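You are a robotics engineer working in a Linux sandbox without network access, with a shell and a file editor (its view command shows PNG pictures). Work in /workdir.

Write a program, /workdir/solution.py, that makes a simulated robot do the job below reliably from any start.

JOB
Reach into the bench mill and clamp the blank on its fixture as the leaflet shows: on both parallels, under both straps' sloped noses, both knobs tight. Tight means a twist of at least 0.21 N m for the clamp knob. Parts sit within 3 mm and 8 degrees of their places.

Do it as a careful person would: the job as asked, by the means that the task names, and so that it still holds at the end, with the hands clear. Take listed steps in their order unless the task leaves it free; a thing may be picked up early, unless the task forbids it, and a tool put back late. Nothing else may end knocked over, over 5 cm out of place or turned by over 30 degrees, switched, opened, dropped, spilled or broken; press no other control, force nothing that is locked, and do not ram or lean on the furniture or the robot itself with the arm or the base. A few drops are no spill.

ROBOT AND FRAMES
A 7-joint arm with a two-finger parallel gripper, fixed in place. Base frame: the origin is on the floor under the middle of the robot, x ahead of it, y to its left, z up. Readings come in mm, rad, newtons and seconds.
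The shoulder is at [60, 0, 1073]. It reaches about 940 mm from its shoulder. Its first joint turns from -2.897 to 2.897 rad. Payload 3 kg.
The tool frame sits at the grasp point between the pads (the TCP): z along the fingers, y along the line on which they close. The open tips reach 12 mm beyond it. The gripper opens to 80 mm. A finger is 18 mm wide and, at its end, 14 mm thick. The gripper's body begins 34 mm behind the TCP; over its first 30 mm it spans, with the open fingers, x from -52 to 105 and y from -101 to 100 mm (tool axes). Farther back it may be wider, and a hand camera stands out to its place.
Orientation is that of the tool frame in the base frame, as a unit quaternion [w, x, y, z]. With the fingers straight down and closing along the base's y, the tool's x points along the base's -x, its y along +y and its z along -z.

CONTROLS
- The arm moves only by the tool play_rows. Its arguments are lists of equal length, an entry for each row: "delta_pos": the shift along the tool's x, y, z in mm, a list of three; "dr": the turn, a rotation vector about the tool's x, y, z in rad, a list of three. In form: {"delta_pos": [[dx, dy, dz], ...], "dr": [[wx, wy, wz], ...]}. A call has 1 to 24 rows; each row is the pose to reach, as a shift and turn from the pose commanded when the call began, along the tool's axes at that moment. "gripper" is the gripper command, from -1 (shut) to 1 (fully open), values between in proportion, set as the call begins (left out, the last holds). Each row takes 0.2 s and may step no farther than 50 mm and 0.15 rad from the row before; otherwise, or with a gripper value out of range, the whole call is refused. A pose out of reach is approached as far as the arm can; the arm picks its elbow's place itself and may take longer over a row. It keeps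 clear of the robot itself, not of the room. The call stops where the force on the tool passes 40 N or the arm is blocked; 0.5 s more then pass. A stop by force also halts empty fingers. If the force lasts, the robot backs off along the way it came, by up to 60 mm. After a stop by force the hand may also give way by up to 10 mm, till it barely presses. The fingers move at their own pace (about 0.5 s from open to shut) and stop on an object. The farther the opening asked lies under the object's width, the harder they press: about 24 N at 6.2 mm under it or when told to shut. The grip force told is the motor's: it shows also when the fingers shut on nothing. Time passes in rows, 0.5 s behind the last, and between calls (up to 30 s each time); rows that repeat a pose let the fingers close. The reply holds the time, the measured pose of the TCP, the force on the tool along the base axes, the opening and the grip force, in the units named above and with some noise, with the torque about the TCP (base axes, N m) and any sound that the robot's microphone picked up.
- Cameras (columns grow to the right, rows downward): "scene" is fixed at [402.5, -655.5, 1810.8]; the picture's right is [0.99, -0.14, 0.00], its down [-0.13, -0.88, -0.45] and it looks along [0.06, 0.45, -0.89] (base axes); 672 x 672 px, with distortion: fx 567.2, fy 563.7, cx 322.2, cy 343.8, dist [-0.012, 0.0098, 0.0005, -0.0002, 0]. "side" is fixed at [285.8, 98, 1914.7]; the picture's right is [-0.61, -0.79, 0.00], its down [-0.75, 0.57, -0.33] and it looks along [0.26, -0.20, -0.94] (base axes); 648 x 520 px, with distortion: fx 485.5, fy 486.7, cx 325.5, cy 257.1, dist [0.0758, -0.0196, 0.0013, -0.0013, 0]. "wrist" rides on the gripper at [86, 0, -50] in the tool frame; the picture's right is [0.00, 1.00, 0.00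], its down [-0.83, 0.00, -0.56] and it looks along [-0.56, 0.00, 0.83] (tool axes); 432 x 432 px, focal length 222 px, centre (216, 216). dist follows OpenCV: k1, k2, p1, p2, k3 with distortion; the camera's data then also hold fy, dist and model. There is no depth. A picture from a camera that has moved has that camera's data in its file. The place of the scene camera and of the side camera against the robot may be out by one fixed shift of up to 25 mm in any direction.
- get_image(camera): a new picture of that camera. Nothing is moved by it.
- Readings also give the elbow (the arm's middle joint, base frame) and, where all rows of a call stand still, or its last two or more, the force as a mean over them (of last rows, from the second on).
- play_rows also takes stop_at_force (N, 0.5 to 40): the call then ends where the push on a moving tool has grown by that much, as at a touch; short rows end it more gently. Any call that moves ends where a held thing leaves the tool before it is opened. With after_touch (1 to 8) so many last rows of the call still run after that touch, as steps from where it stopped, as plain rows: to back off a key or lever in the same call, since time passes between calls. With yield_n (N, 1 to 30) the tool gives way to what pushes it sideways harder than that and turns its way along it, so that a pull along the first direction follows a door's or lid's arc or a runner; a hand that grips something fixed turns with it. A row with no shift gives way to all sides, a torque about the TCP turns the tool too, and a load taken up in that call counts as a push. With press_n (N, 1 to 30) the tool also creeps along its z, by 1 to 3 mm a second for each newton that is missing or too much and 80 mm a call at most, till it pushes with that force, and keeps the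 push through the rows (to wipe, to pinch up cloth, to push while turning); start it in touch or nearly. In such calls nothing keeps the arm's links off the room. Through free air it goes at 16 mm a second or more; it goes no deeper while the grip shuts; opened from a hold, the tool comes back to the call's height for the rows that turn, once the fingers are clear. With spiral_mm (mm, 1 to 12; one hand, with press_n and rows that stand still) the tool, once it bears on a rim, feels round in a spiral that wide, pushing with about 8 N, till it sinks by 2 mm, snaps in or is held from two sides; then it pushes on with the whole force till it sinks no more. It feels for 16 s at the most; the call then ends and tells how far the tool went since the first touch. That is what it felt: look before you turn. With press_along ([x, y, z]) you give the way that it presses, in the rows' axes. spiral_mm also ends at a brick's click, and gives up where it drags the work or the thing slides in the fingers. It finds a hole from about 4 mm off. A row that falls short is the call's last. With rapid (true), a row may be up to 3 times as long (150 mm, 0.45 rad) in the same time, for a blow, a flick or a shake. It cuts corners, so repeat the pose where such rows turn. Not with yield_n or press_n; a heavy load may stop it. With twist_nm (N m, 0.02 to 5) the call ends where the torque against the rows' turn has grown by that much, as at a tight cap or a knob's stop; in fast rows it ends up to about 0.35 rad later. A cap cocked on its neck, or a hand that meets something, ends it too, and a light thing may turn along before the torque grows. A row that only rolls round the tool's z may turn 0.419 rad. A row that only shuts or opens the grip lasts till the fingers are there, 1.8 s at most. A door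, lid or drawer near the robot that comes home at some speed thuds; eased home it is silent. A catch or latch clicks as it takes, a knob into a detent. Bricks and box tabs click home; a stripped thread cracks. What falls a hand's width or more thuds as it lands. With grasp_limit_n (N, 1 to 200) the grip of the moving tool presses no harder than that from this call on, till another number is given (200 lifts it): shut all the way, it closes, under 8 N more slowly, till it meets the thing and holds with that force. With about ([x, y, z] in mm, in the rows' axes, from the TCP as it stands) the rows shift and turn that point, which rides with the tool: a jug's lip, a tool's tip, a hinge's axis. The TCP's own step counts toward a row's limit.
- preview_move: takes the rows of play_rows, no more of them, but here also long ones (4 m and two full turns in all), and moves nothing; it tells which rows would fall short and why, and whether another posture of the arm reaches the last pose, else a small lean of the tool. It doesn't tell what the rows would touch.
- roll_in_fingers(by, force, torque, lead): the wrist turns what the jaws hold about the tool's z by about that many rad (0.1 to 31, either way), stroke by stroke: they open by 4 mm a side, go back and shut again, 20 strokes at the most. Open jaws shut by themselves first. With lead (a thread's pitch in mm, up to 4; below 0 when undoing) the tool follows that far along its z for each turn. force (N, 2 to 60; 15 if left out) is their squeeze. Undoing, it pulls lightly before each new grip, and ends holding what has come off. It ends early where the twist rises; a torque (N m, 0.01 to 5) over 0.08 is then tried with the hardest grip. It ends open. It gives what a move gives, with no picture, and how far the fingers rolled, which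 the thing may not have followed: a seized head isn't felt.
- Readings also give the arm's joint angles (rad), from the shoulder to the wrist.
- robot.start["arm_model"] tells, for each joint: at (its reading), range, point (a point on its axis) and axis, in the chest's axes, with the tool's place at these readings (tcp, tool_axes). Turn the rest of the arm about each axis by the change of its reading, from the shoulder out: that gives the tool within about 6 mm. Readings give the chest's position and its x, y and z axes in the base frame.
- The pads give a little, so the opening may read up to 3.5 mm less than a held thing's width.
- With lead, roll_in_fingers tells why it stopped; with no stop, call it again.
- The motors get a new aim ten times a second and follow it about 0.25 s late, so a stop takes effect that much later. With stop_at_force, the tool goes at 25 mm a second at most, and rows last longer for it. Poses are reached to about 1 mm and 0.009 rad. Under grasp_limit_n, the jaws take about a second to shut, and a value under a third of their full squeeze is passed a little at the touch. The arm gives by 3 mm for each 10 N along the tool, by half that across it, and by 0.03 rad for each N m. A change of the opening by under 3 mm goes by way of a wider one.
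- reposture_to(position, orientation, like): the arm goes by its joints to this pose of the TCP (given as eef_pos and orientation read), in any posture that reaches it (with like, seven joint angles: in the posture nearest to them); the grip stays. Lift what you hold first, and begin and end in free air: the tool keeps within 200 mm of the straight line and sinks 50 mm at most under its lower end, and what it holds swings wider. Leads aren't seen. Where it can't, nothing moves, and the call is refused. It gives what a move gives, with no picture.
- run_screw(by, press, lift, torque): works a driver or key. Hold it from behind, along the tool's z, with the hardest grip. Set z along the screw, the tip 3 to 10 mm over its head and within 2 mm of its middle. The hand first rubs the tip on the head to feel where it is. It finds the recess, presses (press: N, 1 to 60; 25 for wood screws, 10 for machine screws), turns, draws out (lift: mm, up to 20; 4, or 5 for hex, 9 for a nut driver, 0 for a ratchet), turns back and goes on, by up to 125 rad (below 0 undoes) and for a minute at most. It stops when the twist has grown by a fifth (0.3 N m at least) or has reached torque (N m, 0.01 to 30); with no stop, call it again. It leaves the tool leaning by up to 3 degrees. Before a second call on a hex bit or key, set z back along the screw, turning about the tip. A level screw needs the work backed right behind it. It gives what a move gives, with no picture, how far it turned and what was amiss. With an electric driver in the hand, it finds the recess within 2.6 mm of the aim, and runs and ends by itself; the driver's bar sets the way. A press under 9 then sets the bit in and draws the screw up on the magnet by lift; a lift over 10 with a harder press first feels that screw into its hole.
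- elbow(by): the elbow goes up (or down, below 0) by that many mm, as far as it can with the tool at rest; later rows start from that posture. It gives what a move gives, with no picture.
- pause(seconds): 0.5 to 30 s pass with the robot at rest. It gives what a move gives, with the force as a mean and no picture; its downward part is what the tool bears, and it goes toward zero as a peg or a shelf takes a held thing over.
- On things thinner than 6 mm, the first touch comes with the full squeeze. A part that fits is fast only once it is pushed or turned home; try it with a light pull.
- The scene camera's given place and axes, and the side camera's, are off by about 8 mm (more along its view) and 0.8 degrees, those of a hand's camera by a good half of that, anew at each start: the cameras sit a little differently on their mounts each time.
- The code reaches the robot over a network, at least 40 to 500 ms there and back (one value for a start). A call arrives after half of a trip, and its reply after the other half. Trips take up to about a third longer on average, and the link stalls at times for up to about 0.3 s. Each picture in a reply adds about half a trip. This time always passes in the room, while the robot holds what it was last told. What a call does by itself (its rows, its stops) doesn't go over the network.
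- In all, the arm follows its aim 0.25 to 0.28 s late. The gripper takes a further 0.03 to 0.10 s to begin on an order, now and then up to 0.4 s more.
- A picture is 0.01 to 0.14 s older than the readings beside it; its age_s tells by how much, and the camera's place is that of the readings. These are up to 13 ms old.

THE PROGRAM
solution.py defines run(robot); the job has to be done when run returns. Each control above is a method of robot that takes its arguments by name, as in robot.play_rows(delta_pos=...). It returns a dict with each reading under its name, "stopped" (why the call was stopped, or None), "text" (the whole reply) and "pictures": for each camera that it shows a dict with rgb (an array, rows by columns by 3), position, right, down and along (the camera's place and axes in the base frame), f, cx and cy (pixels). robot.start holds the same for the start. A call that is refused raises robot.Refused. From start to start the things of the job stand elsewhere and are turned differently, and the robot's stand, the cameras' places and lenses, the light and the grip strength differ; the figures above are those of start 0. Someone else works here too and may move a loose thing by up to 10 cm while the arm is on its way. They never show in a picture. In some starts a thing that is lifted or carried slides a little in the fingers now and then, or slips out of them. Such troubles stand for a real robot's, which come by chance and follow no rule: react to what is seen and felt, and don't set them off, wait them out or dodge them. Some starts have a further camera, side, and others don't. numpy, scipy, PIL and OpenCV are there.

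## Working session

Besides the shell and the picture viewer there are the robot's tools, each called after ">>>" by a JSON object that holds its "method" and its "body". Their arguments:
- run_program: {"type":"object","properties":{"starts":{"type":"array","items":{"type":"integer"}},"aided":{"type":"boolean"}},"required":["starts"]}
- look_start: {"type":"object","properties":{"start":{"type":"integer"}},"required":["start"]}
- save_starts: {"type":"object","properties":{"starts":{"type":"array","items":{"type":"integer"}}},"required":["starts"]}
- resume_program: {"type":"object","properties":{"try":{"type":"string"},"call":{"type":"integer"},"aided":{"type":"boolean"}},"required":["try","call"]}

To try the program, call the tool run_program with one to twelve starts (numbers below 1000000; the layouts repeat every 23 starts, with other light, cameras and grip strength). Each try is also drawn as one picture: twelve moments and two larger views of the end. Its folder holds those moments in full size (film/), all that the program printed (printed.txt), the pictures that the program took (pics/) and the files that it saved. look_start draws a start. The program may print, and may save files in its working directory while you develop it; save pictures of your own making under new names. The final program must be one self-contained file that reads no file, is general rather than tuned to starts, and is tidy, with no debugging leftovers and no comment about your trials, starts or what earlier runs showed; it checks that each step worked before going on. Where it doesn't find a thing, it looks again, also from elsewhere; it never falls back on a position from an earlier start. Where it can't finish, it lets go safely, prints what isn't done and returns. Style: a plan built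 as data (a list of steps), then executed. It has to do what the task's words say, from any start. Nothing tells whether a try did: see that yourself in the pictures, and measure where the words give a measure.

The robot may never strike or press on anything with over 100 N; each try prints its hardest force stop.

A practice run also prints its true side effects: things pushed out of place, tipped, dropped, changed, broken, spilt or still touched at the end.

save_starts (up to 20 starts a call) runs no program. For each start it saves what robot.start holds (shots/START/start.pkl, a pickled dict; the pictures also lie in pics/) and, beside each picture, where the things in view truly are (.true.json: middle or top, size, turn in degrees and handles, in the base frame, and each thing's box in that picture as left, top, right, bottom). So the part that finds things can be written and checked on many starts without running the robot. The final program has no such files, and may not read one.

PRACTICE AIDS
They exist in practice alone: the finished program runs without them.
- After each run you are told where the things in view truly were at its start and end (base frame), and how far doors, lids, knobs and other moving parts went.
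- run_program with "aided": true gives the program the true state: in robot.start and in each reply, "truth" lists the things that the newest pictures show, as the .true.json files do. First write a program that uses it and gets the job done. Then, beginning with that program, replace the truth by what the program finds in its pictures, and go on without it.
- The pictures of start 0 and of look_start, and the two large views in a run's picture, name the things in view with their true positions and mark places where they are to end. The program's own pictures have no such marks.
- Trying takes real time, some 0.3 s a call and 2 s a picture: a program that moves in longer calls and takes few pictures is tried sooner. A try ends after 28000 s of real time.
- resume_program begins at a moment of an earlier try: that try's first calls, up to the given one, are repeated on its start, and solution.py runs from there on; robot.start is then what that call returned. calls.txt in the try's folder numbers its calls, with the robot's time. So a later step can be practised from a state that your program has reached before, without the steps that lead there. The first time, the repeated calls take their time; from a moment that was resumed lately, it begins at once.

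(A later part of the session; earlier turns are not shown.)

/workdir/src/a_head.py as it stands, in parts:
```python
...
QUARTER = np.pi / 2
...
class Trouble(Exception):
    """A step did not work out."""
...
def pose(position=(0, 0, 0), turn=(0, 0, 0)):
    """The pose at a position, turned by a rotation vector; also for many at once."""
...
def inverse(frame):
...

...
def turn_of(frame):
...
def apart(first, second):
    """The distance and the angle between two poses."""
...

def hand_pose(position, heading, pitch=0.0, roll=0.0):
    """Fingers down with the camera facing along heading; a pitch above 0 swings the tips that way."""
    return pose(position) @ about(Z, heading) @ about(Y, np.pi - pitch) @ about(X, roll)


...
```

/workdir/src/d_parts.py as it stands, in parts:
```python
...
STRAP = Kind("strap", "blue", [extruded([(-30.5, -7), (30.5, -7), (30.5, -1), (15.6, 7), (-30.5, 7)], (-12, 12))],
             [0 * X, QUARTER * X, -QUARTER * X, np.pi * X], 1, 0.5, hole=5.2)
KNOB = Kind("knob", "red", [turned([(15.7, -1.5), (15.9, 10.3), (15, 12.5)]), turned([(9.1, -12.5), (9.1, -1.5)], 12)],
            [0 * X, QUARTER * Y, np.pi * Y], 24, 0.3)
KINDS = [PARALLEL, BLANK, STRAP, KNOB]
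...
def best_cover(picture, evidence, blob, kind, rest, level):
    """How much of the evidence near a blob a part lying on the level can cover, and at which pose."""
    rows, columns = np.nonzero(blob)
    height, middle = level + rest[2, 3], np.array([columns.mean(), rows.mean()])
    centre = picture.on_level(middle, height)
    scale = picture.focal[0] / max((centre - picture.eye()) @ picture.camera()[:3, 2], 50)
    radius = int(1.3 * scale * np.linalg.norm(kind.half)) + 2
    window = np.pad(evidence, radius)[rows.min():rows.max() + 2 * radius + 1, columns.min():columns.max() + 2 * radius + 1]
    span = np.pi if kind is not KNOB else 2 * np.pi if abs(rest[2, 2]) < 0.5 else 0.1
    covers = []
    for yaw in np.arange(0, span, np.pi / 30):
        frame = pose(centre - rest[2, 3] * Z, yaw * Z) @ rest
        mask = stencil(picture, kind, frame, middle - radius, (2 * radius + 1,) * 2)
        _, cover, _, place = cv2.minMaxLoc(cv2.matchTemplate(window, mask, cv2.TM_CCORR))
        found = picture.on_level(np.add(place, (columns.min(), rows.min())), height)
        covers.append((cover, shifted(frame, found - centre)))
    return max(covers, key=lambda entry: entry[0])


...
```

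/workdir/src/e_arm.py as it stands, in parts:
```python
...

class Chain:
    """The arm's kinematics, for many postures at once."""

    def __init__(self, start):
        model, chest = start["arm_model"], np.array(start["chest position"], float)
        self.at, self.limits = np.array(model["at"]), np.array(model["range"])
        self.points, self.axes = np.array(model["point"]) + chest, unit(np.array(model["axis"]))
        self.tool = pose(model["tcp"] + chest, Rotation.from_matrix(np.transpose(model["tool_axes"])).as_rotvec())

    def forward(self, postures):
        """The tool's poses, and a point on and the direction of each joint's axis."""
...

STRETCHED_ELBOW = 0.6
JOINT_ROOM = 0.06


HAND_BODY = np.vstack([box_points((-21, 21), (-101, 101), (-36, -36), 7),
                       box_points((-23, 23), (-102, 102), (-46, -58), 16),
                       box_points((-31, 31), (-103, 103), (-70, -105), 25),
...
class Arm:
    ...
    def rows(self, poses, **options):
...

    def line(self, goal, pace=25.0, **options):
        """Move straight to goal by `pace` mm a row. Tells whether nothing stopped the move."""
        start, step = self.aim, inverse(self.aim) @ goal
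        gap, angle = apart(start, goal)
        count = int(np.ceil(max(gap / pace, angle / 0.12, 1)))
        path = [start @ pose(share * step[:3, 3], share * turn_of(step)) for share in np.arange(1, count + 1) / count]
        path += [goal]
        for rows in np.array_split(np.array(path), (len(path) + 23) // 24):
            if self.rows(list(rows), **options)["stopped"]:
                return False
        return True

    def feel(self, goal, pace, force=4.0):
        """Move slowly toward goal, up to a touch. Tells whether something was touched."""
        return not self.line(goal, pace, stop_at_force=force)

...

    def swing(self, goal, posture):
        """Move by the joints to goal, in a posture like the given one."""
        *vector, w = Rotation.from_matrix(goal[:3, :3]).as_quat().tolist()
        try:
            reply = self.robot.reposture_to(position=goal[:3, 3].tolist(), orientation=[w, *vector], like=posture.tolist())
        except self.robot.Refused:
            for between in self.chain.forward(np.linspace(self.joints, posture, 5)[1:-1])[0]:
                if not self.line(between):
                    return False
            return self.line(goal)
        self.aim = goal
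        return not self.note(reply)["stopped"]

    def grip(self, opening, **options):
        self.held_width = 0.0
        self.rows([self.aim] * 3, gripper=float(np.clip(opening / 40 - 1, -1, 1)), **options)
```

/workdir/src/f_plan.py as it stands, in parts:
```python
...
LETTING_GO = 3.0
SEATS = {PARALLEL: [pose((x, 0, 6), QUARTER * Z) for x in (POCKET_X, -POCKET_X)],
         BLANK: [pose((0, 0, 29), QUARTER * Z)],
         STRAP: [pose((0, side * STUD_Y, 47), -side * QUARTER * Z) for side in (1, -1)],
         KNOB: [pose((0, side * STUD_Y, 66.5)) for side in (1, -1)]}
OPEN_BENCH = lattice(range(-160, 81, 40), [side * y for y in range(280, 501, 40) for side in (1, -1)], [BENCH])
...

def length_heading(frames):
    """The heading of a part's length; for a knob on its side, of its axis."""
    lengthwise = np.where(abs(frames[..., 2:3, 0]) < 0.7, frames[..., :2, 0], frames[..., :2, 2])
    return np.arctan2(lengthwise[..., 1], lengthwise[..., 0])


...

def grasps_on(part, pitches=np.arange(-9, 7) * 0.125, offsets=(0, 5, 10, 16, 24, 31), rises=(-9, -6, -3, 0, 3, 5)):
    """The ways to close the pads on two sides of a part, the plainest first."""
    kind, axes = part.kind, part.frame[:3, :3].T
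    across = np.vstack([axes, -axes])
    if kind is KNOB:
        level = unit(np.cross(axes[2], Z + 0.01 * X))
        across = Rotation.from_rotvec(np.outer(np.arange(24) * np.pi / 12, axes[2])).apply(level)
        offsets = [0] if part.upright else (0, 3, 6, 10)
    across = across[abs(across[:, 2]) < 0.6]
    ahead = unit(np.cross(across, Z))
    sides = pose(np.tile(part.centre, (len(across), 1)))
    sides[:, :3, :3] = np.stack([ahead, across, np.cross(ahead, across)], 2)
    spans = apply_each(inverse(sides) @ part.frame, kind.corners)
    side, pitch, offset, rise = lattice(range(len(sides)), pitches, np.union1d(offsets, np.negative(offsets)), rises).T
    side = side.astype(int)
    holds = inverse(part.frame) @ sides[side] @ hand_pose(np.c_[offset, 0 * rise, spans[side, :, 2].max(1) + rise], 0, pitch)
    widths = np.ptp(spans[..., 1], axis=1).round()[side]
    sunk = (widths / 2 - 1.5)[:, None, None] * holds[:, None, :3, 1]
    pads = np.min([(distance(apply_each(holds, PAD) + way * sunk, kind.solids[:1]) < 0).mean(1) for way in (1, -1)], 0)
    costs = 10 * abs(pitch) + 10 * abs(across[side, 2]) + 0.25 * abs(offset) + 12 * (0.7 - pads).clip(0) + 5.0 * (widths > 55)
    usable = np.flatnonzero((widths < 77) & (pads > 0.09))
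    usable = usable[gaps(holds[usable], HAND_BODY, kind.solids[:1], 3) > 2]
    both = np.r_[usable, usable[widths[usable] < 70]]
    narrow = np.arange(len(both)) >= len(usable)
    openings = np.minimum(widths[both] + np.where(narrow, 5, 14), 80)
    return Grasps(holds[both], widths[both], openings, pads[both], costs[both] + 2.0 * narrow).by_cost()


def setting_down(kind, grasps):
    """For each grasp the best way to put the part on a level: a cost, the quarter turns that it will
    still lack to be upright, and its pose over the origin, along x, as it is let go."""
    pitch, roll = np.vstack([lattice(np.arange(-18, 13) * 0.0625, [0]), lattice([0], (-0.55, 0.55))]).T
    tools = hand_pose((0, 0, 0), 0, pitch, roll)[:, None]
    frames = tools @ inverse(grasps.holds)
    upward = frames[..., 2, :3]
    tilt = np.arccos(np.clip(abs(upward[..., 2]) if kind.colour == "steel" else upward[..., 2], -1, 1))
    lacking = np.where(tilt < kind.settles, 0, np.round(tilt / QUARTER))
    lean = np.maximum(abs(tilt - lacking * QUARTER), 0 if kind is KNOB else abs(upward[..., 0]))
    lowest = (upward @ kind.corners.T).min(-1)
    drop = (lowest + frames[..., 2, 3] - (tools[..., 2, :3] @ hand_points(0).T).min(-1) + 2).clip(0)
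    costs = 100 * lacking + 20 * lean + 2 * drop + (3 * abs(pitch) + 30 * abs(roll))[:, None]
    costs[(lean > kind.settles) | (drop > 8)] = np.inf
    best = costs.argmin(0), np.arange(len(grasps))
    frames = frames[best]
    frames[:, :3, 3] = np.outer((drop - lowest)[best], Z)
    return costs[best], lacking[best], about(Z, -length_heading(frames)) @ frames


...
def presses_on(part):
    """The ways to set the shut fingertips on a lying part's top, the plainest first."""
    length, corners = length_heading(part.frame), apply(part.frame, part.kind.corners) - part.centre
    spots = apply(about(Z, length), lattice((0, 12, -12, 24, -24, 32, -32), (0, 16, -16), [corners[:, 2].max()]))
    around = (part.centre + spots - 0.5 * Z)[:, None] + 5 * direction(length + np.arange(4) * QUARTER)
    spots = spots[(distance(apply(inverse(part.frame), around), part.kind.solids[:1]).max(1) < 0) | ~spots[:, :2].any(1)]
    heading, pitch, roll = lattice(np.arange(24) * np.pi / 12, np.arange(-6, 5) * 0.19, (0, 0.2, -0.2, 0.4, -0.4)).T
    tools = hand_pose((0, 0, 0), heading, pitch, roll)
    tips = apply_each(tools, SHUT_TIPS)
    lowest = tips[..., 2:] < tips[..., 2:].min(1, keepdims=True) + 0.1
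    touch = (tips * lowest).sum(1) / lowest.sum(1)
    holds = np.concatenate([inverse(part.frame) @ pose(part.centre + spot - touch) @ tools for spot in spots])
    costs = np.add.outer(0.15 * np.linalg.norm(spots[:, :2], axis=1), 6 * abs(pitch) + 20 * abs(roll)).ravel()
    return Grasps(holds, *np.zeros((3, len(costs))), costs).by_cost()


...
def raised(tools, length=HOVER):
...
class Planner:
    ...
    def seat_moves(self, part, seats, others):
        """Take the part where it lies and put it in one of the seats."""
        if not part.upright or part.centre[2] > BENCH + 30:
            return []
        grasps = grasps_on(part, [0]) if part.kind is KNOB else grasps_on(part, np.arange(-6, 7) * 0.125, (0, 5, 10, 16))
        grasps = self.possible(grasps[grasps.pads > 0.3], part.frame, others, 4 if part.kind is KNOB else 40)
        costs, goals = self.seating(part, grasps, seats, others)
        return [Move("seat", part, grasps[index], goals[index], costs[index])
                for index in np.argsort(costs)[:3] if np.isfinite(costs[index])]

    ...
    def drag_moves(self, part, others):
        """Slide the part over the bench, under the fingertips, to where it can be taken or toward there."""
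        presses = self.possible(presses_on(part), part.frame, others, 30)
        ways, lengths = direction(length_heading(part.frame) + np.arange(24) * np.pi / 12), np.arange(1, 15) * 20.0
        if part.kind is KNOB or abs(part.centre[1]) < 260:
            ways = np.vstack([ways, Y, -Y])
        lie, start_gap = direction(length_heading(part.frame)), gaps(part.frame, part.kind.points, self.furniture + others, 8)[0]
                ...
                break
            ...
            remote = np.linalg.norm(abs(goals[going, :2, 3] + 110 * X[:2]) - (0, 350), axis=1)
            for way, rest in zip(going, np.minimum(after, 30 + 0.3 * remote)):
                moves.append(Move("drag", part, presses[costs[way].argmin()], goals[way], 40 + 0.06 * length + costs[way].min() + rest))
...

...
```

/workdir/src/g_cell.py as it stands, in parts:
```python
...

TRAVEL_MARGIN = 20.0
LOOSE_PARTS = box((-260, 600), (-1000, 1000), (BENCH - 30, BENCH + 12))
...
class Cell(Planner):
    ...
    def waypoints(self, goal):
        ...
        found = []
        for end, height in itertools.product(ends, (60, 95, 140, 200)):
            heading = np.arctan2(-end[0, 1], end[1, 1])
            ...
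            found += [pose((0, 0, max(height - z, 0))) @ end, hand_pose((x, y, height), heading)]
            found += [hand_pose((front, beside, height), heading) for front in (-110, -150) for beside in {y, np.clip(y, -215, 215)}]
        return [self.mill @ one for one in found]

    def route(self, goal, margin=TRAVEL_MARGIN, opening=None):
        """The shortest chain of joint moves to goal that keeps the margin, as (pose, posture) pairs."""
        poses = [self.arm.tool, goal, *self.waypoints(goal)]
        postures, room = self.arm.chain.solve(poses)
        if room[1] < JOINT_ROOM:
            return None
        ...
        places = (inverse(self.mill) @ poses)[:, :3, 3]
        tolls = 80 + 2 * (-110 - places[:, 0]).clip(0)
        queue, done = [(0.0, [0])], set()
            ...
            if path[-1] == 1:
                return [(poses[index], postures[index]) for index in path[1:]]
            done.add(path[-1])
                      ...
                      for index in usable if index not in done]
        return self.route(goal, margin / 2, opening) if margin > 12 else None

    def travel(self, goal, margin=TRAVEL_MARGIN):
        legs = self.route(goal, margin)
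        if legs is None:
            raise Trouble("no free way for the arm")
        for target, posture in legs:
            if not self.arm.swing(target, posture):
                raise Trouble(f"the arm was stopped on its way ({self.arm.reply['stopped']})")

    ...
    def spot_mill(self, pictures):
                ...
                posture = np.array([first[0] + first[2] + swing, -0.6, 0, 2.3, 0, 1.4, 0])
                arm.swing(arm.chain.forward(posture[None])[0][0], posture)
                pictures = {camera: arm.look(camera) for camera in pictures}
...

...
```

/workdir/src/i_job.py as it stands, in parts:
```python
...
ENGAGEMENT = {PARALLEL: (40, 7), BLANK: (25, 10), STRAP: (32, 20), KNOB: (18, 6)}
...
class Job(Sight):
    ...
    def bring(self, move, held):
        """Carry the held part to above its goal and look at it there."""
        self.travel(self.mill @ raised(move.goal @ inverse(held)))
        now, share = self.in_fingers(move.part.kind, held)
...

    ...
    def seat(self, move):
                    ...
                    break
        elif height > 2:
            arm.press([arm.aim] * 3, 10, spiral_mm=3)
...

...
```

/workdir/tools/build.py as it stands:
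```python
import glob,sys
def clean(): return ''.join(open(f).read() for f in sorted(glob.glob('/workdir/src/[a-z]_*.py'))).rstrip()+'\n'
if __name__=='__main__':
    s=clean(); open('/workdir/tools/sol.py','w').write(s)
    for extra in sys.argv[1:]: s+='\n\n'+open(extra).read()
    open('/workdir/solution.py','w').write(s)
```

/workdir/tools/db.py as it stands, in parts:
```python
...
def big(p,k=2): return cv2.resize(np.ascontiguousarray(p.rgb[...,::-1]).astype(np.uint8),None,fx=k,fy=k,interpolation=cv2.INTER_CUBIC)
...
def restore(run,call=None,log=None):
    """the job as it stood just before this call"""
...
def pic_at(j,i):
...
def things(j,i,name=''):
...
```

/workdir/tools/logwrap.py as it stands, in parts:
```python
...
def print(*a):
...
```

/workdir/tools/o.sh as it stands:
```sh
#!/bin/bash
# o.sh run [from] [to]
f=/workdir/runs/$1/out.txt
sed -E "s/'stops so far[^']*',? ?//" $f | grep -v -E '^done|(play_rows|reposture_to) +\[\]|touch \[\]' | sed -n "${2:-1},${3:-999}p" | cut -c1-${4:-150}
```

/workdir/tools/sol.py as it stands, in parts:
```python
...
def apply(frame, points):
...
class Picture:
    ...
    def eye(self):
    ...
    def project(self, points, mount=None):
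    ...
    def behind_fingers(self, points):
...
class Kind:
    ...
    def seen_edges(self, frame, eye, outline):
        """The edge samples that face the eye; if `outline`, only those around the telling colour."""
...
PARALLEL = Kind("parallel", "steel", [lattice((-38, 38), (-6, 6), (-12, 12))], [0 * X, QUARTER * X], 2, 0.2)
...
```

```bash
cd /workdir; ls runs | tr '\n' ' '; cat tools/t_plan.py; cd tools; export OMP_NUM_THREADS=1 OPENBLAS_NUM_THREADS=1; grep -h -E "LOST|brought|gripped" ../runs/013*/out.txt | awk '{print}' | cut -c1-90 | grep -E "LOST" ; cat > /tmp/a.py <<'E'
from db import *
j=restore('013_start2')
r=[r for _,_,r in j.log if isinstance(r,dict) and 'truth' in r][-1]
T=r['truth']; print(type(T)); print(T if isinstance(T,dict) else T[:3])
E
PYTHONPATH=$PYTHONPATH:. timeout 100 python3 /tmp/a.py | cut -c1-1200; ./o.sh 013_start2 | tail -12
```

```text
003_start0 004_start0 005_start0 006_start0 006_start1 006_start6 007_start10 007_start11 007_start12 007_start2 007_start3 007_start4 007_start5 007_start7 007_start8 007_start9 008_start13 008_start14 008_start15 008_start16 008_start17 008_start18 008_start19 008_start20 008_start21 008_start22 009_start13 010_start3 011_start13 012_start10 013_start13 013_start18 013_start19 013_start2 013_start21 013_start3 from db import *
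import time
NAME={'short blank':BLANK,'short parallel':PARALLEL,'clamp strap':STRAP,'clamp knob':KNOB}
def setup(s):
    M,m=mill_of(s); M[2,3]=840; yaw=turn_of(M)[2]
    pl=Planner(Chain(pickle.load(open(f'/workdir/shots/{s}/start.pkl','rb'))),M); pl.leaflet=pickle.load(open('leaflets.pkl','rb'))[s]
    parts=[]
    for n,c,y in truth(s):
        k=NAME[n]; p=apply(inverse(M),c); parts.append(Part(k,pose([p[0],p[1],BENCH+k.half[2]],(np.radians(y)-yaw+np.pi)*Z)))
    return pl,sorted(parts,key=lambda p:KINDS.index(p.kind))
def desc(part,g):
    T=part.frame@g.holds; h=np.arctan2(-T[0,1],T[1,1]); return f'h{np.degrees(h):.0f} p{np.arcsin(T[:3,2]@direction(h)):.2f} o{(T[:3,3]-part.centre)@direction(h):.0f} w{g.widths:.0f} pad{g.pads:.2f}'
def one(s):
    pl,parts=setup(s); out=f'{s}: '; t=time.time()
    for i,p in enumerate(parts):
        others=[q.solid() for q in parts if q is not p and KINDS.index(q.kind)>=KINDS.index(p.kind)]
        r=pl.straight_to_seat(p,SEATS[p.kind],others)
        if r[1] is not None: out+=f'{p.kind.name[0]}{r[0]:.0f} '
        else:
            g=next(pl.possible(grasps_on(p),p.frame,others),None)
            out+=f'[{p.kind.name[0]} {p.centre[:2].round()} '+(desc(p,g) if g is not None else 'NONE')+'] '
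    return out+f'{time.time()-t:.0f}s'
if __name__=='__main__':
    from multiprocessing import Pool
    for r in Pool(2).imap(one,eval(sys.argv[1])): print(r,flush=True)
   LOST parallel after 2.3 at [-80. 320.  -9.]
   LOST parallel after 7.1 at [ 18.   7. 200.]
   LOST parallel after 2.1 at [-79. 325. -10.]
   LOST strap after 1.3 at [-150. -290.  -69.]
   LOST strap after 1.3 at [-174. -283.  -69.]
   LOST strap after 1.3 at [-177. -281.  -67.]
   LOST strap after 1.3 at [-183. -279.  -69.]
   LOST strap after 2.6 at [-204. -273.  -12.]
   LOST parallel after 3.7 at [-151.  320.  200.]
   LOST parallel after 2.2 at [-64. 343. -12.]
<class 'list'>
[{'name': 'short blank', 'centre': [470.0, 350.0, 868.0], 'size': [80.0, 48.0, 22.0], 'yaw': -90.0, 'tilt': 0, 'foot_top_z': [857.0, 879.0]}, {'name': 'short parallel', 'centre': [453.0, 350.0, 845.0], 'size': [76.0, 12.0, 24.0], 'yaw': 90.0, 'tilt': 0, 'foot_top_z': [833.0, 857.0]}, {'name': 'clamp strap', 'centre': [469.0, 412.0, 886.0], 'size': [61.0, 24.0, 14.0], 'yaw': 90.0, 'tilt': 0, 'foot_top_z': [879.0, 893.0]}]
   held for 15.5
   seen [ 0.2 -0.5 -2.7] [-0.1 -0.4  0.2] 0.93
drag strap [-114. -327.  -93.] [-107. -346.  -93.] 43 w 0.0 t 177.7
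   not there
seat strap [-114. -327.  -93.] [ 0. 62. 47.] 7 w 24.0 t 190.7
   refined [ 0.2 -0.1  0. ] [ 0.  -0.   0.2] 0.81
   gripped 23.9 32.3 [-1.1 -0.1 -1.1] [-0.   0.5 -0.2] 0.67
   brought 23.6 [ 1.   0.  -2.7] [-0.  -1.3 -0. ] 0.52
   lowered [-0.5 -0.5 -1.3] [-0.   0.2 -0. ] [-0.1, -0.6, -0.2]
   held for 17.7
   seen [-0.2 -0.4 -0. ] [ 0.1  0.5 -0.2] 0.85
stopped: no strap can be reached; not done: second strap on its stud, first knob tight, second knob tight
```

```bash
cd /workdir && cp -r src /tmp/src_bak1 && python3 - <<'E'
import re
def sub(f,a,b,n=1):
    s=open(f).read(); assert a in s,(f,a); open(f,'w').write(s.replace(a,b) if n==0 else s.replace(a,b,n))
f='src/e_arm.py'
s=open(f).read()
i=s.index('    def line(self, goal'); j=s.index('    def feel(')
s=s[:i]+'''    def follow(self, path, **options):
        """Pass through these poses, one a row, and come to rest. Tells whether nothing stopped the move."""
        path = np.array([*path, path[-1]])
        return not any(self.rows(rows, **options)["stopped"] for rows in np.array_split(path, (len(path) + 23) // 24))

    def line(self, goal, pace=25.0, **options):
        """Move straight to goal by `pace` mm a row."""
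        step = inverse(self.aim) @ goal
        count = int(np.max(np.divide(apart(self.aim, goal), (pace, TURN_PACE)))) + 1
        return self.follow(self.aim @ shares_of(step, np.arange(1, count + 1) / count), **options)

    def swing(self, first, second, pace=40.0):
        """Take the way that the tool takes as the joints go evenly from one posture to another."""
        rough = self.chain.forward(np.linspace(first, second, 21))[0]
        count = int(20 * np.max(np.divide([apart(*pair) for pair in zip(rough, rough[1:])], (pace, TURN_PACE)))) + 1
        path = self.chain.forward(np.linspace(first, second, count + 1))[0]
        return self.follow((path @ shares_of(inverse(path[0]) @ self.aim, np.linspace(1, 0, count + 1)))[1:])

'''+s[j:]
i=s.index('    def swing(self, goal, posture)'); j=s.index('    def grip(')
s=s[:i]+s[j:]
s=s.replace('''STRETCHED_ELBOW = 0.6
JOINT_ROOM = 0.06


''','').replace('''class Chain:''','''STRETCHED_ELBOW = 0.6
JOINT_ROOM = 0.06
TURN_PACE = 0.125


class Chain:''')
open(f,'w').write(s)
sub('src/a_head.py','''def hand_pose(''','''def shares_of(step, shares):
    """Poses that lie these shares of the way along a step."""
    return pose(np.outer(shares, step[:3, 3]), np.outer(shares, turn_of(step)))


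def hand_pose(''')
f='src/g_cell.py'
sub(f,'TRAVEL_MARGIN = 20.0','TRAVEL_MARGIN = 15.0')
sub(f,'itertools.product(ends, (60, 95, 140, 200))','itertools.product(ends, (60, 90, 120, 150, 200))')
sub(f,'for front in (-110, -150) for beside in {y, np.clip(y, -215, 215)}]','for front in (-105, -150) for beside in {y, np.clip(y, -200, 200)}]')
sub(f,'''        """The shortest chain of joint moves to goal that keeps the margin, as (pose, posture) pairs."""''','''        """The postures on the shortest chain of joint moves to goal that keeps the margin."""''')
sub(f,'if room[1] < JOINT_ROOM:','if room[1] < -JOINT_ROOM:')
sub(f,'tolls = 80 + 2 * (-110 - places[:, 0]).clip(0)','tolls = 40 + 2 * (-105 - places[:, 0]).clip(0)')
sub(f,'return [(poses[index], postures[index]) for index in path[1:]]','return list(postures[path])')
sub(f,'if margin > 12 else None','if margin > 10 else None')
sub(f,'''        legs = self.route(goal, margin)
        if legs is None:
            raise Trouble("no free way for the arm")
        for target, posture in legs:
            if not self.arm.swing(target, posture):''','''        postures = self.route(goal, margin)
        if postures is None:
            raise Trouble("no free way for the arm")
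        for first, second in zip(postures, postures[1:]):
            if not self.arm.swing(first, second, 30 if len(self.load) else 40):''')
sub(f,'arm.swing(arm.chain.forward(posture[None])[0][0], posture)','arm.swing(arm.joints, posture)')
f='src/d_parts.py'
sub(f,'[0 * X, QUARTER * Y, np.pi * Y], 24, 0.3)','[0 * X, 1.065 * Y, QUARTER * Y, np.pi * Y], 24, 0.3)')
sub(f,'if abs(rest[2, 2]) < 0.5 else 0.1','if abs(rest[2, 2]) < 0.9 else 0.1')
f='src/f_plan.py'
sub(f,'pose((x, 0, 6), Q','pose((x, 0, 5), Q'); sub(f,'pose((0, 0, 29), Q','pose((0, 0, 28), Q'); sub(f,'STUD_Y, 47), -side','STUD_Y, 46), -side'); sub(f,'STUD_Y, 66.5)','STUD_Y, 65)')
sub(f,'''def length_heading(frames):
    """The heading of a part's length; for a knob on its side, of its axis."""
    lengthwise = np.where(abs(frames[..., 2:3, 0]) < 0.7, frames[..., :2, 0], frames[..., :2, 2])''','''def length_heading(kind, frames):
    """The heading of a part's length; for a knob on its side, of its axis."""
    level = abs(frames[..., 2:3, 2]) > 0.9 if kind is KNOB else abs(frames[..., 2:3, 0]) < 0.7
    lengthwise = np.where(level, frames[..., :2, 0], frames[..., :2, 2])''')
sub(f,'-length_heading(frames)','-length_heading(kind, frames)')
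sub(f,'length_heading(part.frame)','length_heading(part.kind, part.frame)',0)
sub(f,'offsets=(0, 5, 10, 16, 24, 31)','offsets=(0, 3, 6, 10, 16, 24, 31)')
sub(f,'''        offsets = [0] if part.upright else (0, 3, 6, 10)
''','''        offsets = [offset for offset in offsets if offset < (7 if part.upright else 11)]
    if kind is STRAP and part.upright:
        across = across[[1, 4]]
''')
sub(f,'(pads > 0.09)','(pads > 0.18)')
sub(f,'grasps_on(part, [0]) if part.kind is KNOB','grasps_on(part, [0], [0]) if part.kind is KNOB')
sub(f,'''    lowest = tips[..., 2:] < tips[..., 2:].min(1, keepdims=True) + 0.1
    touch = (tips * lowest).sum(1) / lowest.sum(1)
''','''    bearing = np.exp(tips[..., 2:].min(1, keepdims=True) - tips[..., 2:])
    touch = (tips * bearing).sum(1) / bearing.sum(1)
''')
sub(f,'''    costs = np.add.outer(0.15 * np.linalg.norm(spots[:, :2], axis=1), 6 * abs(pitch) + 20 * abs(roll)).ravel()''','''    costs = 6 * abs(pitch) + 20 * abs(roll) + 4.0 * (pitch * roll != 0)
    costs = np.add.outer(0.15 * np.linalg.norm(spots[:, :2], axis=1), costs * (3 if part.kind is KNOB else 1)).ravel()''')
f='src/i_job.py'
sub(f,'raised(move.goal @ inverse(held)))','raised(move.goal @ inverse(held), ENGAGEMENT[move.part.kind][0] + 8 if move.way == "seat" else 45))')
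sub(f,'elif height > 2:','elif height > 2.5:')
E
python3 tools/build.py tools/logwrap.py; cd tools;  export OMP_NUM_THREADS=1 OPENBLAS_NUM_THREADS=1; timeout 550 python3 t_sim.py "range(23)" | cut -c1-330
```

```text
0: [c18 -99,262>-120,320 h150 p-0.37 r0.0 w12]p4 [d56 0,284>-65,329 h135 p-0.57 r0.0 w0]p4 [d46 -99,421>-136,406 h-0 p0.38 r0.0 w0]b1 s5 [d56 16,-266>-62,-328 h-120 p-0.76 r0.0 w0]s4 [c15 178,-356>80,-400 h-75 p-0.12 r0.0 w32]k3 [c21 115,-280>80,-400 h105 p0.50 r0.0 w32]k3 13s
1: [c34 -161,118>-160,-280 h-177 p-0.37 r0.0 w76]p3 [d64 -34,267>-87,296 h-105 p0.00 r0.2 w0]p6 b4 s10 [d56 35,-253>-35,-325 h-90 p-0.76 r0.0 w0]s5 k3 [c18 119,-309>80,-360 h-75 p-0.37 r0.0 w32]k3 9s
2: p3 [d52 -50,248>-137,297 h-90 p0.38 r0.0 w0]p4 b3 s7 [d54 13,-259>-30,-327 h-120 p-0.76 r0.0 w0]s5 k3 [c17 -147,-262>-80,-320 h45 p0.38 r0.0 w32]k3 7s
3: p3 [d64 5,247>-85,291 h120 p-0.76 r0.0 w0]p6 b6 s14 [d47 -52,-295>-81,-322 h60 p0.00 r0.0 w0]s5 k3 [c15 -159,-235>-80,-320 h-120 p-0.12 r0.0 w32]k3 7s
4: [c21 125,289>80,360 h-92 p0.13 r0.0 w76]p4 [c26 -163,170>-80,360 h170 p-0.25 r0.0 w76]p4 [c21 -113,285>-80,320 h175 p-0.62 r0.0 w48]b2 s3 [c28 46,-373>-80,-440 h11 p0.50 r0.0 w24]s4 k3 k3 6s
5: p4 p25 [d53 -176,111>-181,250 h180 p-0.57 r0.0 w0]b0 s6 s8 k3 [c19 128,-326>80,-440 h-90 p-0.50 r0.0 w32]k3 4s
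6: p6 [c17 2,314>-80,320 h171 p-0.50 r0.0 w12]p4 [c25 -98,435>-120,360 h-160 p-0.88 r0.0 w48]b2 s6 [c39 127,-239>80,-400 h-125 p-0.88 r0.0 w24]s7 k3 k5 4s
7: p28 [d77 59,251>-125,328 h124 p-0.99 r-0.2 w0]p4 [d50 -15,470>-75,417 h75 p0.57 r0.0 w0]b1 s7 [d131 -175,-103>-196,-261 h-174 p-0.41 r0.4 w0]s8 k3 [c23 59,-260>-40,-320 h90 p0.63 r0.0 w32]k3 7s
8: [d60 -164,95>-164,275 h180 p-1.14 r0.0 w0]p3 !!parallel [[143.0, 225.0]] b3 s3 [c32 -51,-242>-40,-400 h64 p0.50 r0.0 w24]s4 k3 [c26 -188,-194>-80,-320 h45 p0.38 r0.0 w32]k3 10s
9: p4 [d62 87,255>-24,342 h120 p-0.76 r0.0 w0]p4 b6 [d52 -4,-330>-19,-409 h75 p0.38 r0.0 w0]s4 [d75 -165,38>-173,258 h171 p-0.96 r0.1 w0]s8 k3 k3 9s
10: p4 [c16 -28,266>-80,320 h-126 p0.38 r0.0 w12]p3 b1 s5 s13 k3 k3 2s
11: p3 !!parallel [[73.0, 247.0]] [d55 23,383>-75,367 h-0 p0.57 r0.0 w0]b1 s6 [d50 -159,-255>-176,-312 h-90 p-0.19 r0.0 w0]s6 k3 [c22 103,-266>40,-400 h-90 p-0.62 r0.0 w32]k3 8s
12: [d48 -60,271>-121,323 h-105 p0.19 r0.0 w0]p4 [d70 2,264>-99,329 h-105 p0.00 r0.4 w0]p3 [d47 -122,432>-162,387 h45 p0.38 r0.0 w0]b1 s19 [d51 -124,-261>-141,-319 h45 p0.38 r0.0 w0]s6 [c14 -47,-265>-80,-320 h90 p0.13 r0.0 w32]k3 [c18 96,-327>80,-400 h105 p0.25 r0.0 w32]k3 13s
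13: p7 p9 b0 s6 s7 k3 [d100 87,-226>-61,-288 h-115 p-1.15 r0.1 w0]k3 4s
14: p10 [d53 83,249>70,308 h120 p-0.95 r0.0 w0][c8 70,308>40,360 h87 p-0.25 r0.0 w12]p3 [d44 -68,296>-60,335 h-120 p0.00 r0.0 w0]b1 s4 [c25 -77,-255>-80,-320 h112 p0.13 r0.0 w24]s4 [c18 49,-350>0,-400 h90 p0.25 r0.0 w32]k3 [c26 119,-254>0,-400 h-90 p-0.75 r0.0 w32]k3 11s
15: p26 [d69 87,249>8,310 h135 p-0.76 r0.0 w0][c9 8,310>-80,320 h67 p-0.25 r0.0 w12]p3 b1 [d47 -163,-274>-161,-314 h30 p0.00 r0.0 w0]s7 [d54 14,-302>-63,-323 h60 p0.57 r0.0 w0]s4 k4 [c17 -93,-248>-80,-320 h90 p0.38 r0.0 w32]k3 15s
16: p18 !!parallel [[-32.0, 221.0]] [d47 -104,409>-148,368 h45 p0.38 r0.0 w0]b0 [d50 -153,-272>-156,-332 h30 p0.19 r0.0 w0]s4 [d54 4,-267>-45,-331 h90 p0.00 r0.0 w0]s5 k3 [c28 199,-243>80,-400 h90 p0.63 r0.0 w32]k3 12s
17: p18 p19 b0 s5 s14 k3 [d91 126,-420>9,-447 h-7 p0.77 r0.1 w0]k3 6s
18: p6 p21 b1 s4 s18 k3 [c25 23,-251>-40,-320 h75 p0.63 r0.0 w32]k3 3s
19: p4 p21 b0 s7 [d47 -142,-293>-175,-315 h30 p0.00 r0.0 w0]s5 [c17 -178,-212>-120,-320 h-135 p-0.12 r0.0 w32]k3 [c20 179,-310>80,-400 h75 p0.50 r0.0 w32]k3 7s
20: p22 [d61 -170,68>-170,288 h180 p-0.76 r0.0 w0]p3 b1 s9 s13 k3 [c26 -96,-232>-80,-320 h90 p0.50 r0.0 w32]k3 5s
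21: p5 p7 [d49 -104,256>-77,332 h-105 p0.38 r0.0 w0]b1 s5 [d47 -149,-290>-179,-317 h30 p0.00 r0.0 w0]s5 [c19 -125,-228>-80,-320 h-90 p-0.37 r0.0 w32]k3 [c19 158,-304>80,-400 h90 p0.50 r0.0 w32]k3 8s
22: [c22 -49,406>-80,360 h52 p0.38 r0.0 w12]p7 [d51 -81,290>-78,330 h-105 p0.00 r0.0 w0]p4 b9 s5 [d56 93,-267>93,-367 h-120 p-0.76 r0.0 w0]s5 k7 [c28 226,-272>80,-400 h-120 p-0.75 r0.0 w32]k3 7s
```

```bash
cd /workdir && python3 - <<'E'
def sub(f,a,b,n=1):
    s=open(f).read(); assert a in s,(f,a); open(f,'w').write(s.replace(a,b) if n==0 else s.replace(a,b,n))
f='src/f_plan.py'
sub(f,'''            for way, rest in zip(going, np.minimum(after, 30 + 0.3 * remote)):''','''            after += 0.15 * (-130 - goals[going, 0, 3]).clip(0)
            for way, rest in zip(going, np.minimum(after, 30 + 0.3 * remote)):''')
E
python3 tools/build.py tools/logwrap.py
```

```text
(no output)
```

>>> {"method": "run_program", "body": {"starts": [25,26,41], "aided": true}}

```text
start 25: the program ran to its end; ended at 219 s after 114 calls; force stops 0; side effects: none; picture: runs/014_start25/film.png
truly, at the start (base frame, mm): short blank middle [405.0, 693.0, 751.0], turned -43.0 degrees; short parallel middle [421.0, 598.0, 752.0], turned 151.0 degrees; clamp strap middle [357.0, 23.0, 747.0], turned -42.0 degrees; short parallel middle [296.0, 669.0, 752.0], turned 141.0 degrees; clamp strap middle [483.0, 91.0, 747.0], turned 178.0 degrees; clamp knob middle [323.0, 88.0, 752.0], turned 6.0 degrees; clamp knob middle [429.0, -128.0, 752.0], turned -27.0 degrees
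truly, at the end (base frame, mm): short blank middle [470.0, 350.0, 868.0], turned -90.0 degrees; short parallel middle [453.0, 349.0, 845.0], turned 90.0 degrees; clamp strap middle [470.0, 412.0, 886.0], turned 90.0 degrees; short parallel middle [487.0, 351.0, 845.0], turned 90.0 degrees; clamp knob middle [323.0, 88.0, 752.0], turned 6.0 degrees; clamp knob middle [429.0, -128.0, 752.0], turned -27.0 degrees
stopped: no strap can be reached; not done: second strap on its stud, first knob tight, second knob tight

start 26: the program ran to its end; ended at 707 s after 236 calls; force stops 0; side effects: none; picture: runs/014_start26/film.png
truly, at the start (base frame, mm): short blank middle [512.0, 699.0, 751.0], turned 18.0 degrees; short parallel middle [575.0, 497.0, 752.0], turned -116.0 degrees; clamp strap middle [669.0, -26.0, 747.0], turned 77.0 degrees; short parallel middle [437.0, 599.0, 752.0], turned -60.0 degrees; clamp strap middle [518.0, -45.0, 747.0], turned -2.0 degrees; clamp knob middle [409.0, -64.0, 752.0], turned 47.0 degrees; clamp knob middle [411.0, 15.0, 752.0], turned -75.0 degrees
truly, at the end (base frame, mm): short blank middle [569.0, 251.0, 868.0], turned 90.0 degrees; short parallel middle [553.0, 251.0, 845.0], turned -90.0 degrees; clamp strap middle [570.0, 312.0, 886.0], turned 90.0 degrees; short parallel middle [587.0, 250.0, 845.0], turned -90.0 degrees; clamp strap middle [570.0, 188.0, 886.0], turned -91.0 degrees; clamp knob middle [570.0, 312.0, 905.0], turned -144.0 degrees; clamp knob middle [570.0, 188.0, 905.0], turned 97.0 degrees
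done: second knob tight

start 41: the program ran to its end; ended at 201 s after 92 calls; force stops 0; side effects: fx strap0 is still touched; picture: runs/014_start41/film.png
truly, at the start (base frame, mm): short blank middle [593.0, 572.0, 751.0], turned -9.0 degrees; short parallel middle [625.0, 484.0, 752.0], turned -23.0 degrees; clamp strap middle [625.0, -310.0, 747.0], turned 50.0 degrees; short parallel middle [433.0, 479.0, 752.0], turned 112.0 degrees; clamp strap middle [778.0, -101.0, 747.0], turned 54.0 degrees; clamp knob middle [642.0, -51.0, 752.0], turned -87.0 degrees; clamp knob middle [469.0, -111.0, 752.0], turned -2.0 degrees
truly, at the end (base frame, mm): short blank middle [620.0, 200.0, 872.0], turned -90.0 degrees; short parallel middle [603.0, 201.0, 845.0], turned 90.0 degrees; clamp strap middle [624.0, -309.0, 818.0], turned 50.0 degrees; short parallel middle [637.0, 205.0, 849.0], turned 90.0 degrees; clamp knob middle [469.0, -111.0, 752.0], turned -2.0 degrees; safety goggles middle [960.0, -460.0, 777.0], turned -105.0 degrees; oil can middle [1010.0, -159.0, 833.0], turned -70.0 degrees
stopped: no free way for the arm; not done: first strap on its stud, second strap on its stud, first knob tight, second knob tight
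```

```bash
cd /workdir/tools; ./o.sh 014_start41 | tail -32; ./o.sh 014_start25 | tail -12;  ./o.sh 014_start26 | grep -E -A2 "LOST|#" | head -40
```

```text
fixture at [619.9 200.2 840. ], turned 0.1 degrees, from 7 views
seat parallel [-187.  279.  -88.] [17.  0.  5.] 6 w 12.0 t 34.8
   refined [-0.  -0.1 -0. ] [-0.  -0.  -1.9] 0.73
   gripped 11.8 32.5 [-0.6  0.3 -2. ] [-0.1 -1.3 -0.2] 0.62
   brought 11.8 [-3.4 -0.5 -9.9] [ 0.1 -4.9  0.1] 0.69
   lowered [ 0.6 -0.6  1.8] [ 0.1 -0.2  0.2] [0.0, -0.8, -0.7]
   held for 16.1
   seen [ 2.  -0.8 -2.9] [-0.3 -0.5  1.5] 0.58
seat parallel [  4. 285. -88.] [-17.   0.   5.] 21 w 76.0 t 67.0
   refined [-2.3 -0.4 -0. ] [-0.  -0.   0.9] 0.68
   gripped 75.6 32.9 [ 0.1  1.4 -0.4] [-2.9 -0.  -0. ] 0.51
   brought 75.6 [ 0.  -0.4 -0. ] [ 0.6  0.2 -0.1] 0.81
   lowered [-0.  -0.   6.6] [-0.  -0.   0.2] [0.3, -0.1, 0.2]
   #56 play_rows stopped in row 3: it sank and bears again, or is held from two sides ['the tool went since the first touch: [0.1, -0.4, -7.0]']
   spiral [ 0.8  0.1 -0.4] [0.1 0.1 0.8] [-1.2, 0.8, 1.8]
   held for 24.2
   seen [ 0.3  1.  -1.5] [ 0.6 -0.  -0.4] 0.72
seat blank [-27. 371. -89.] [ 0.  0. 28.] 1 w 48.0 t 121.8
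   refined [-0.4 -0.9 -0. ] [ 0.   0.  -0.2] 0.8
   gripped 47.6 33.4 [ 0.9  0.1 -0.9] [ 0.1 -0.4  0.1] 0.69
   brought 47.5 [ 0.3  0.  -2.5] [-0.  -0.2  0.1] 0.8
   lowered [ 0.3 -0.5  7.7] [-0.1 -0.2  0.4] [0.7, 0.0, -1.9]
   #78 play_rows stopped in row 3: it sank and bears again, or is held from two sides ['the tool went since the first touch: [-0.6, -1.0, -4.0]']
   spiral [ 0.3 -0.2  3. ] [-1.7 -5.5  0.2] [-0.5, 0.1, -0.6]
   held for 28.7
   seen [ 0.3 -0.4  2.2] [-0.3 -6.1  0.3] 0.82
seat strap [   4. -510.  -93.] [ 0. 62. 46.] 4 w 24.0 t 174.8
   refined [ 0.1  0.3 -0. ] [-0.   0.   0.5] 0.84
   gripped 23.9 33.3 [ 1.   0.1 -1.2] [ 0.  -0.2  0. ] 0.88
stopped: no free way for the arm; not done: first strap on its stud, second strap on its stud, first knob tight, second knob tight
   held for 15.9
   seen [ 0.5 -0.2 -1.8] [-0.1 -0.4  0.1] 0.9
drag strap [-114. -327.  -93.] [-108. -346.  -93.] 43 w 0.0 t 170.2
   not there
seat strap [-114. -327.  -93.] [ 0. 62. 46.] 7 w 24.0 t 185.6
   refined [ 0.  -0.1 -0. ] [-0. -0.  0.] 0.85
   gripped 24.0 37.5 [-1.3 -0.1 -1.1] [-0.   0.2  0.1] 0.76
   brought 24.0 [ 0.3 -0.1  0.1] [ 0.  -0.3  0. ] 0.76
   lowered [-0.2  0.1 -0.8] [ 0.4  0.2 -0.3] [-0.5, -0.3, 0.0]
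   held for 18.2
   seen [0.3 0.4 0.2] [-0.3  0.6 -0.4] 0.79
stopped: no strap can be reached; not done: second strap on its stud, first knob tight, second knob tight
   #82 play_rows stopped in row 3: it sank and bears again, or is held from two sides ['the tool went since the first touch: [-1.8, 0.6, -8.1]']
   spiral [ 2.1  0.4 -1. ] [-0.3  0.3  0. ] [0.0, -0.9, -0.2]
   held for 18.6
--
   #109 play_rows  ['the tool went since the first touch: [-0.7, 1.5, 0.0]']
   spiral [ 1.7  0.5 -0.9] [-0.3 -0.1 -0.7] [10.3, -12.0, 4.6]
   held for 32.6
--
   #133 play_rows stopped in row 3: it sank and bears again, or is held from two sides ['the tool went since the first touch: [0.2, -0.5, -21.6]']
   spiral [ 0.  -0.5 -1.7] [ 0.1 -0.2  0. ] [-0.5, 0.0, -0.4]
   held for 19.9
--
   #166 play_rows stopped in row 3: it sank and bears again, or is held from two sides ['the tool went since the first touch: [-1.0, -0.6, 0.4]']
   spiral [-1.1  0.1 -0.6] [-0.4 -0.2 -0.8] [0.5, 0.6, -1.2]
   held for 21.7
--
   #188 roll_in_fingers  ['fingers rolled: 19.373', 'strokes: 7']
   rolled [ 0.1 61.6 74.7] [109.8 142.6   0. ] 48.5 [-0.2, 0.7, 0.0] [0.0, 0.0, 0.03]
   #189 roll_in_fingers the twist at the wrist rose to the torque asked for ['fingers rolled: 14.853', 'strokes: 7']
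   rolled [-0.2 61.9 72.3] [ -10.3 -179.5   -0.7] 48.5 [0.3, 0.3, 0.0] [-0.02, -0.01, -0.01]
   held for 150.8
--
   #231 roll_in_fingers  ['fingers rolled: 18.151', 'strokes: 7']
   rolled [  0.4 -62.5  75.2] [118.4 135.3  -0.7] 48.5 [0.0, 1.2, 0.1] [-0.01, 0.0, -0.02]
   #232 roll_in_fingers  ['fingers rolled: 15.708', 'strokes: 6']
   rolled [  0.3 -61.5  71.9] [-119.  -134.9    1.3] 48.3 [0.9, -0.2, -0.1] [0.0, -0.02, -0.03]
   #233 roll_in_fingers the twist at the wrist rose to the torque asked for ['fingers rolled: 1.065', 'strokes: 2']
   rolled [  0.3 -61.9  71.6] [ 122.4 -130.9    0.2] 48.3 [-0.4, 0.3, 0.6] [0.01, -0.03, -0.01]
   held for 167.2
```

```bash
cd /workdir/tools; export OMP_NUM_THREADS=1 OPENBLAS_NUM_THREADS=1; python3 calls.py 014_start41 22 40 | cut -c1-150; cat > /tmp/a.py <<'E'
from db import *
j=restore('014_start41')
for i in range(24,42):
    if 'truth' in j.log[i][2] and j.log[i][0]=='get_image': print(i,things(j,i,'parallel'))
E
PYTHONPATH=$PYTHONPATH:. timeout 100 python3 /tmp/a.py
```

```text
22 get_image  {'camera': 'wrist'}  
23 play_rows 3  t43.4 [-187.4  282.2  -41.1] h-69 p-0.13 F[-0.2  0.4  0.7] T[-0.02  0.03 -0.05] w25.8 
24 play_rows 10 {'stop_at_force': 4.0} t46.1 [-189.3  283.1  -75.1] h-69 p-0.13 F[-0.2  0.4  0.3] T[ 0.01 -0.01  0.01] w25.8 
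25 play_rows 3 {'gripper': -1.0} t47.8 [-189.4  283.1  -74.9] h-69 p-0.13 F[-0.1  0.8  0.7] T[ 0.03  0.03 -0.03] w11.8 
26 get_image  {'camera': 'wrist'}  
27 play_rows 7  t50.3 [-188.2  278.3   -5.2] h-69 p-0.13 F[-0.1  0.2 -2.5] T[ 0.03 -0.01 -0.01] w11.8 
28 play_rows 9  t53.1 [-106.   200.1  150.7] h-69 p0.00 F[-0.6 -0.7 -1.5] T[-0.   -0.01  0.03] w11.8 
29 play_rows 9  t55.7 [-104.8    6.5   91.7] h-89 p0.01 F[ 0.2  0.2 -2. ] T[0.01 0.03 0.03] w11.8 
30 play_rows 6  t57.6 [19.   5.3 67.1] h-89 p-0.11 F[-0.6 -0.3 -0.8] T[ 0.01  0.01 -0.02] w11.8 
31 get_image  {'camera': 'wrist'}  
32 play_rows 2  t59.2 [17.9 10.8 68.9] h-89 p-0.02 F[ 0.6 -0.  -2.4] T[ 0.01 -0.01  0.  ] w11.8 
33 play_rows 8 {'stop_at_force': 4.0} t61.5 [16.9 10.6 39.9] h-89 p-0.02 F[-0.  -0.1 -2.2] T[ 0.04 -0.01  0.  ] w11.8 
34 play_rows 10 {'stop_at_force': 4.0} t63.9 [17.3 11.6 30.6] h-89 p-0.02 F[-0.  -0.8 -0.7] T[ 0.07 -0.    0.  ] w11.8 stopped in row 8: the force on 
35 play_rows 3 {'gripper': -0.55} t65.5 [16.1 10.4 30.6] h-89 p-0.02 F[-0.2 -0.1  0.6] T[-0.03  0.02  0.01] w17.6 
36 play_rows 4  t67.0 [15.4 12.1 99.8] h-89 p-0.02 F[-0.9 -0.3  0.6] T[-0.04  0.01  0.02] w17.6 
37 get_image  {'camera': 'wrist'}  
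38 play_rows 3 {'gripper': 1.0} t71.0 [15.4 12.  99.7] h-89 p-0.02 F[ 1.5 -0.2  1.3] T[ 0.02 -0.04  0.  ] w80.3 
39 play_rows 5  t74.0 [-106.1   13.   149.6] h-89 p-0.00 F[ 0.4 -0.6 -0.6] T[-0.01 -0.01  0.01] w80.3 
40 play_rows 24  t79.6 [-82.  153.8 157.9] h83 p-0.00 F[ 0.7  0.2 -0.5] T[ 0.01 -0.01 -0.02] w80.3 
26 [('short parallel', [5.7, 283.8, -88.0], -23, 0), ('short parallel', [-187.3, 279.2, -88.0], 112, 0)]
31 [('short parallel', [5.7, 283.8, -88.0], -23, 0), ('short parallel', [19.1, 0.8, 51.0], 91, 1)]
37 [('short parallel', [5.7, 283.8, -88.0], -23, 0), ('short parallel', [17.1, 4.8, 9.0], 91, 7)]
```

```bash
cd /workdir/tools; export OMP_NUM_THREADS=1 OPENBLAS_NUM_THREADS=1; cat >> db.py <<'E'
def draw_part(im,p,kind,frame,k=2,col=(0,255,255),dots=True):
    e=kind.seen_edges(frame,p.eye(),False); pts=apply(frame,e[:,:3]); px=p.project(pts)[~p.behind_fingers(pts)]
    for x,y in (px+0.5)*k-0.5: cv2.circle(im,(int(round(x)),int(round(y))),1,col,-1)
E
cat > /tmp/a.py <<'E'
from db import *
j=restore('014_start41'); ims=[]
for i in (26,31,37):
    p=pic_at(j,i); im=big(p)
    t=[t for t in things(j,i,'parallel') if t[1][1]<280][0]
    draw_part(im,p,PARALLEL,j.mill@pose(t[1],np.radians(t[2])*Z))
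    ims.append(im[150:864,170:700])
cv2.imwrite('/workdir/view/a.png',np.hstack(ims))
E
PYTHONPATH=$PYTHONPATH:. timeout 100 python3 /tmp/a.py
```

```text
(no output)
```

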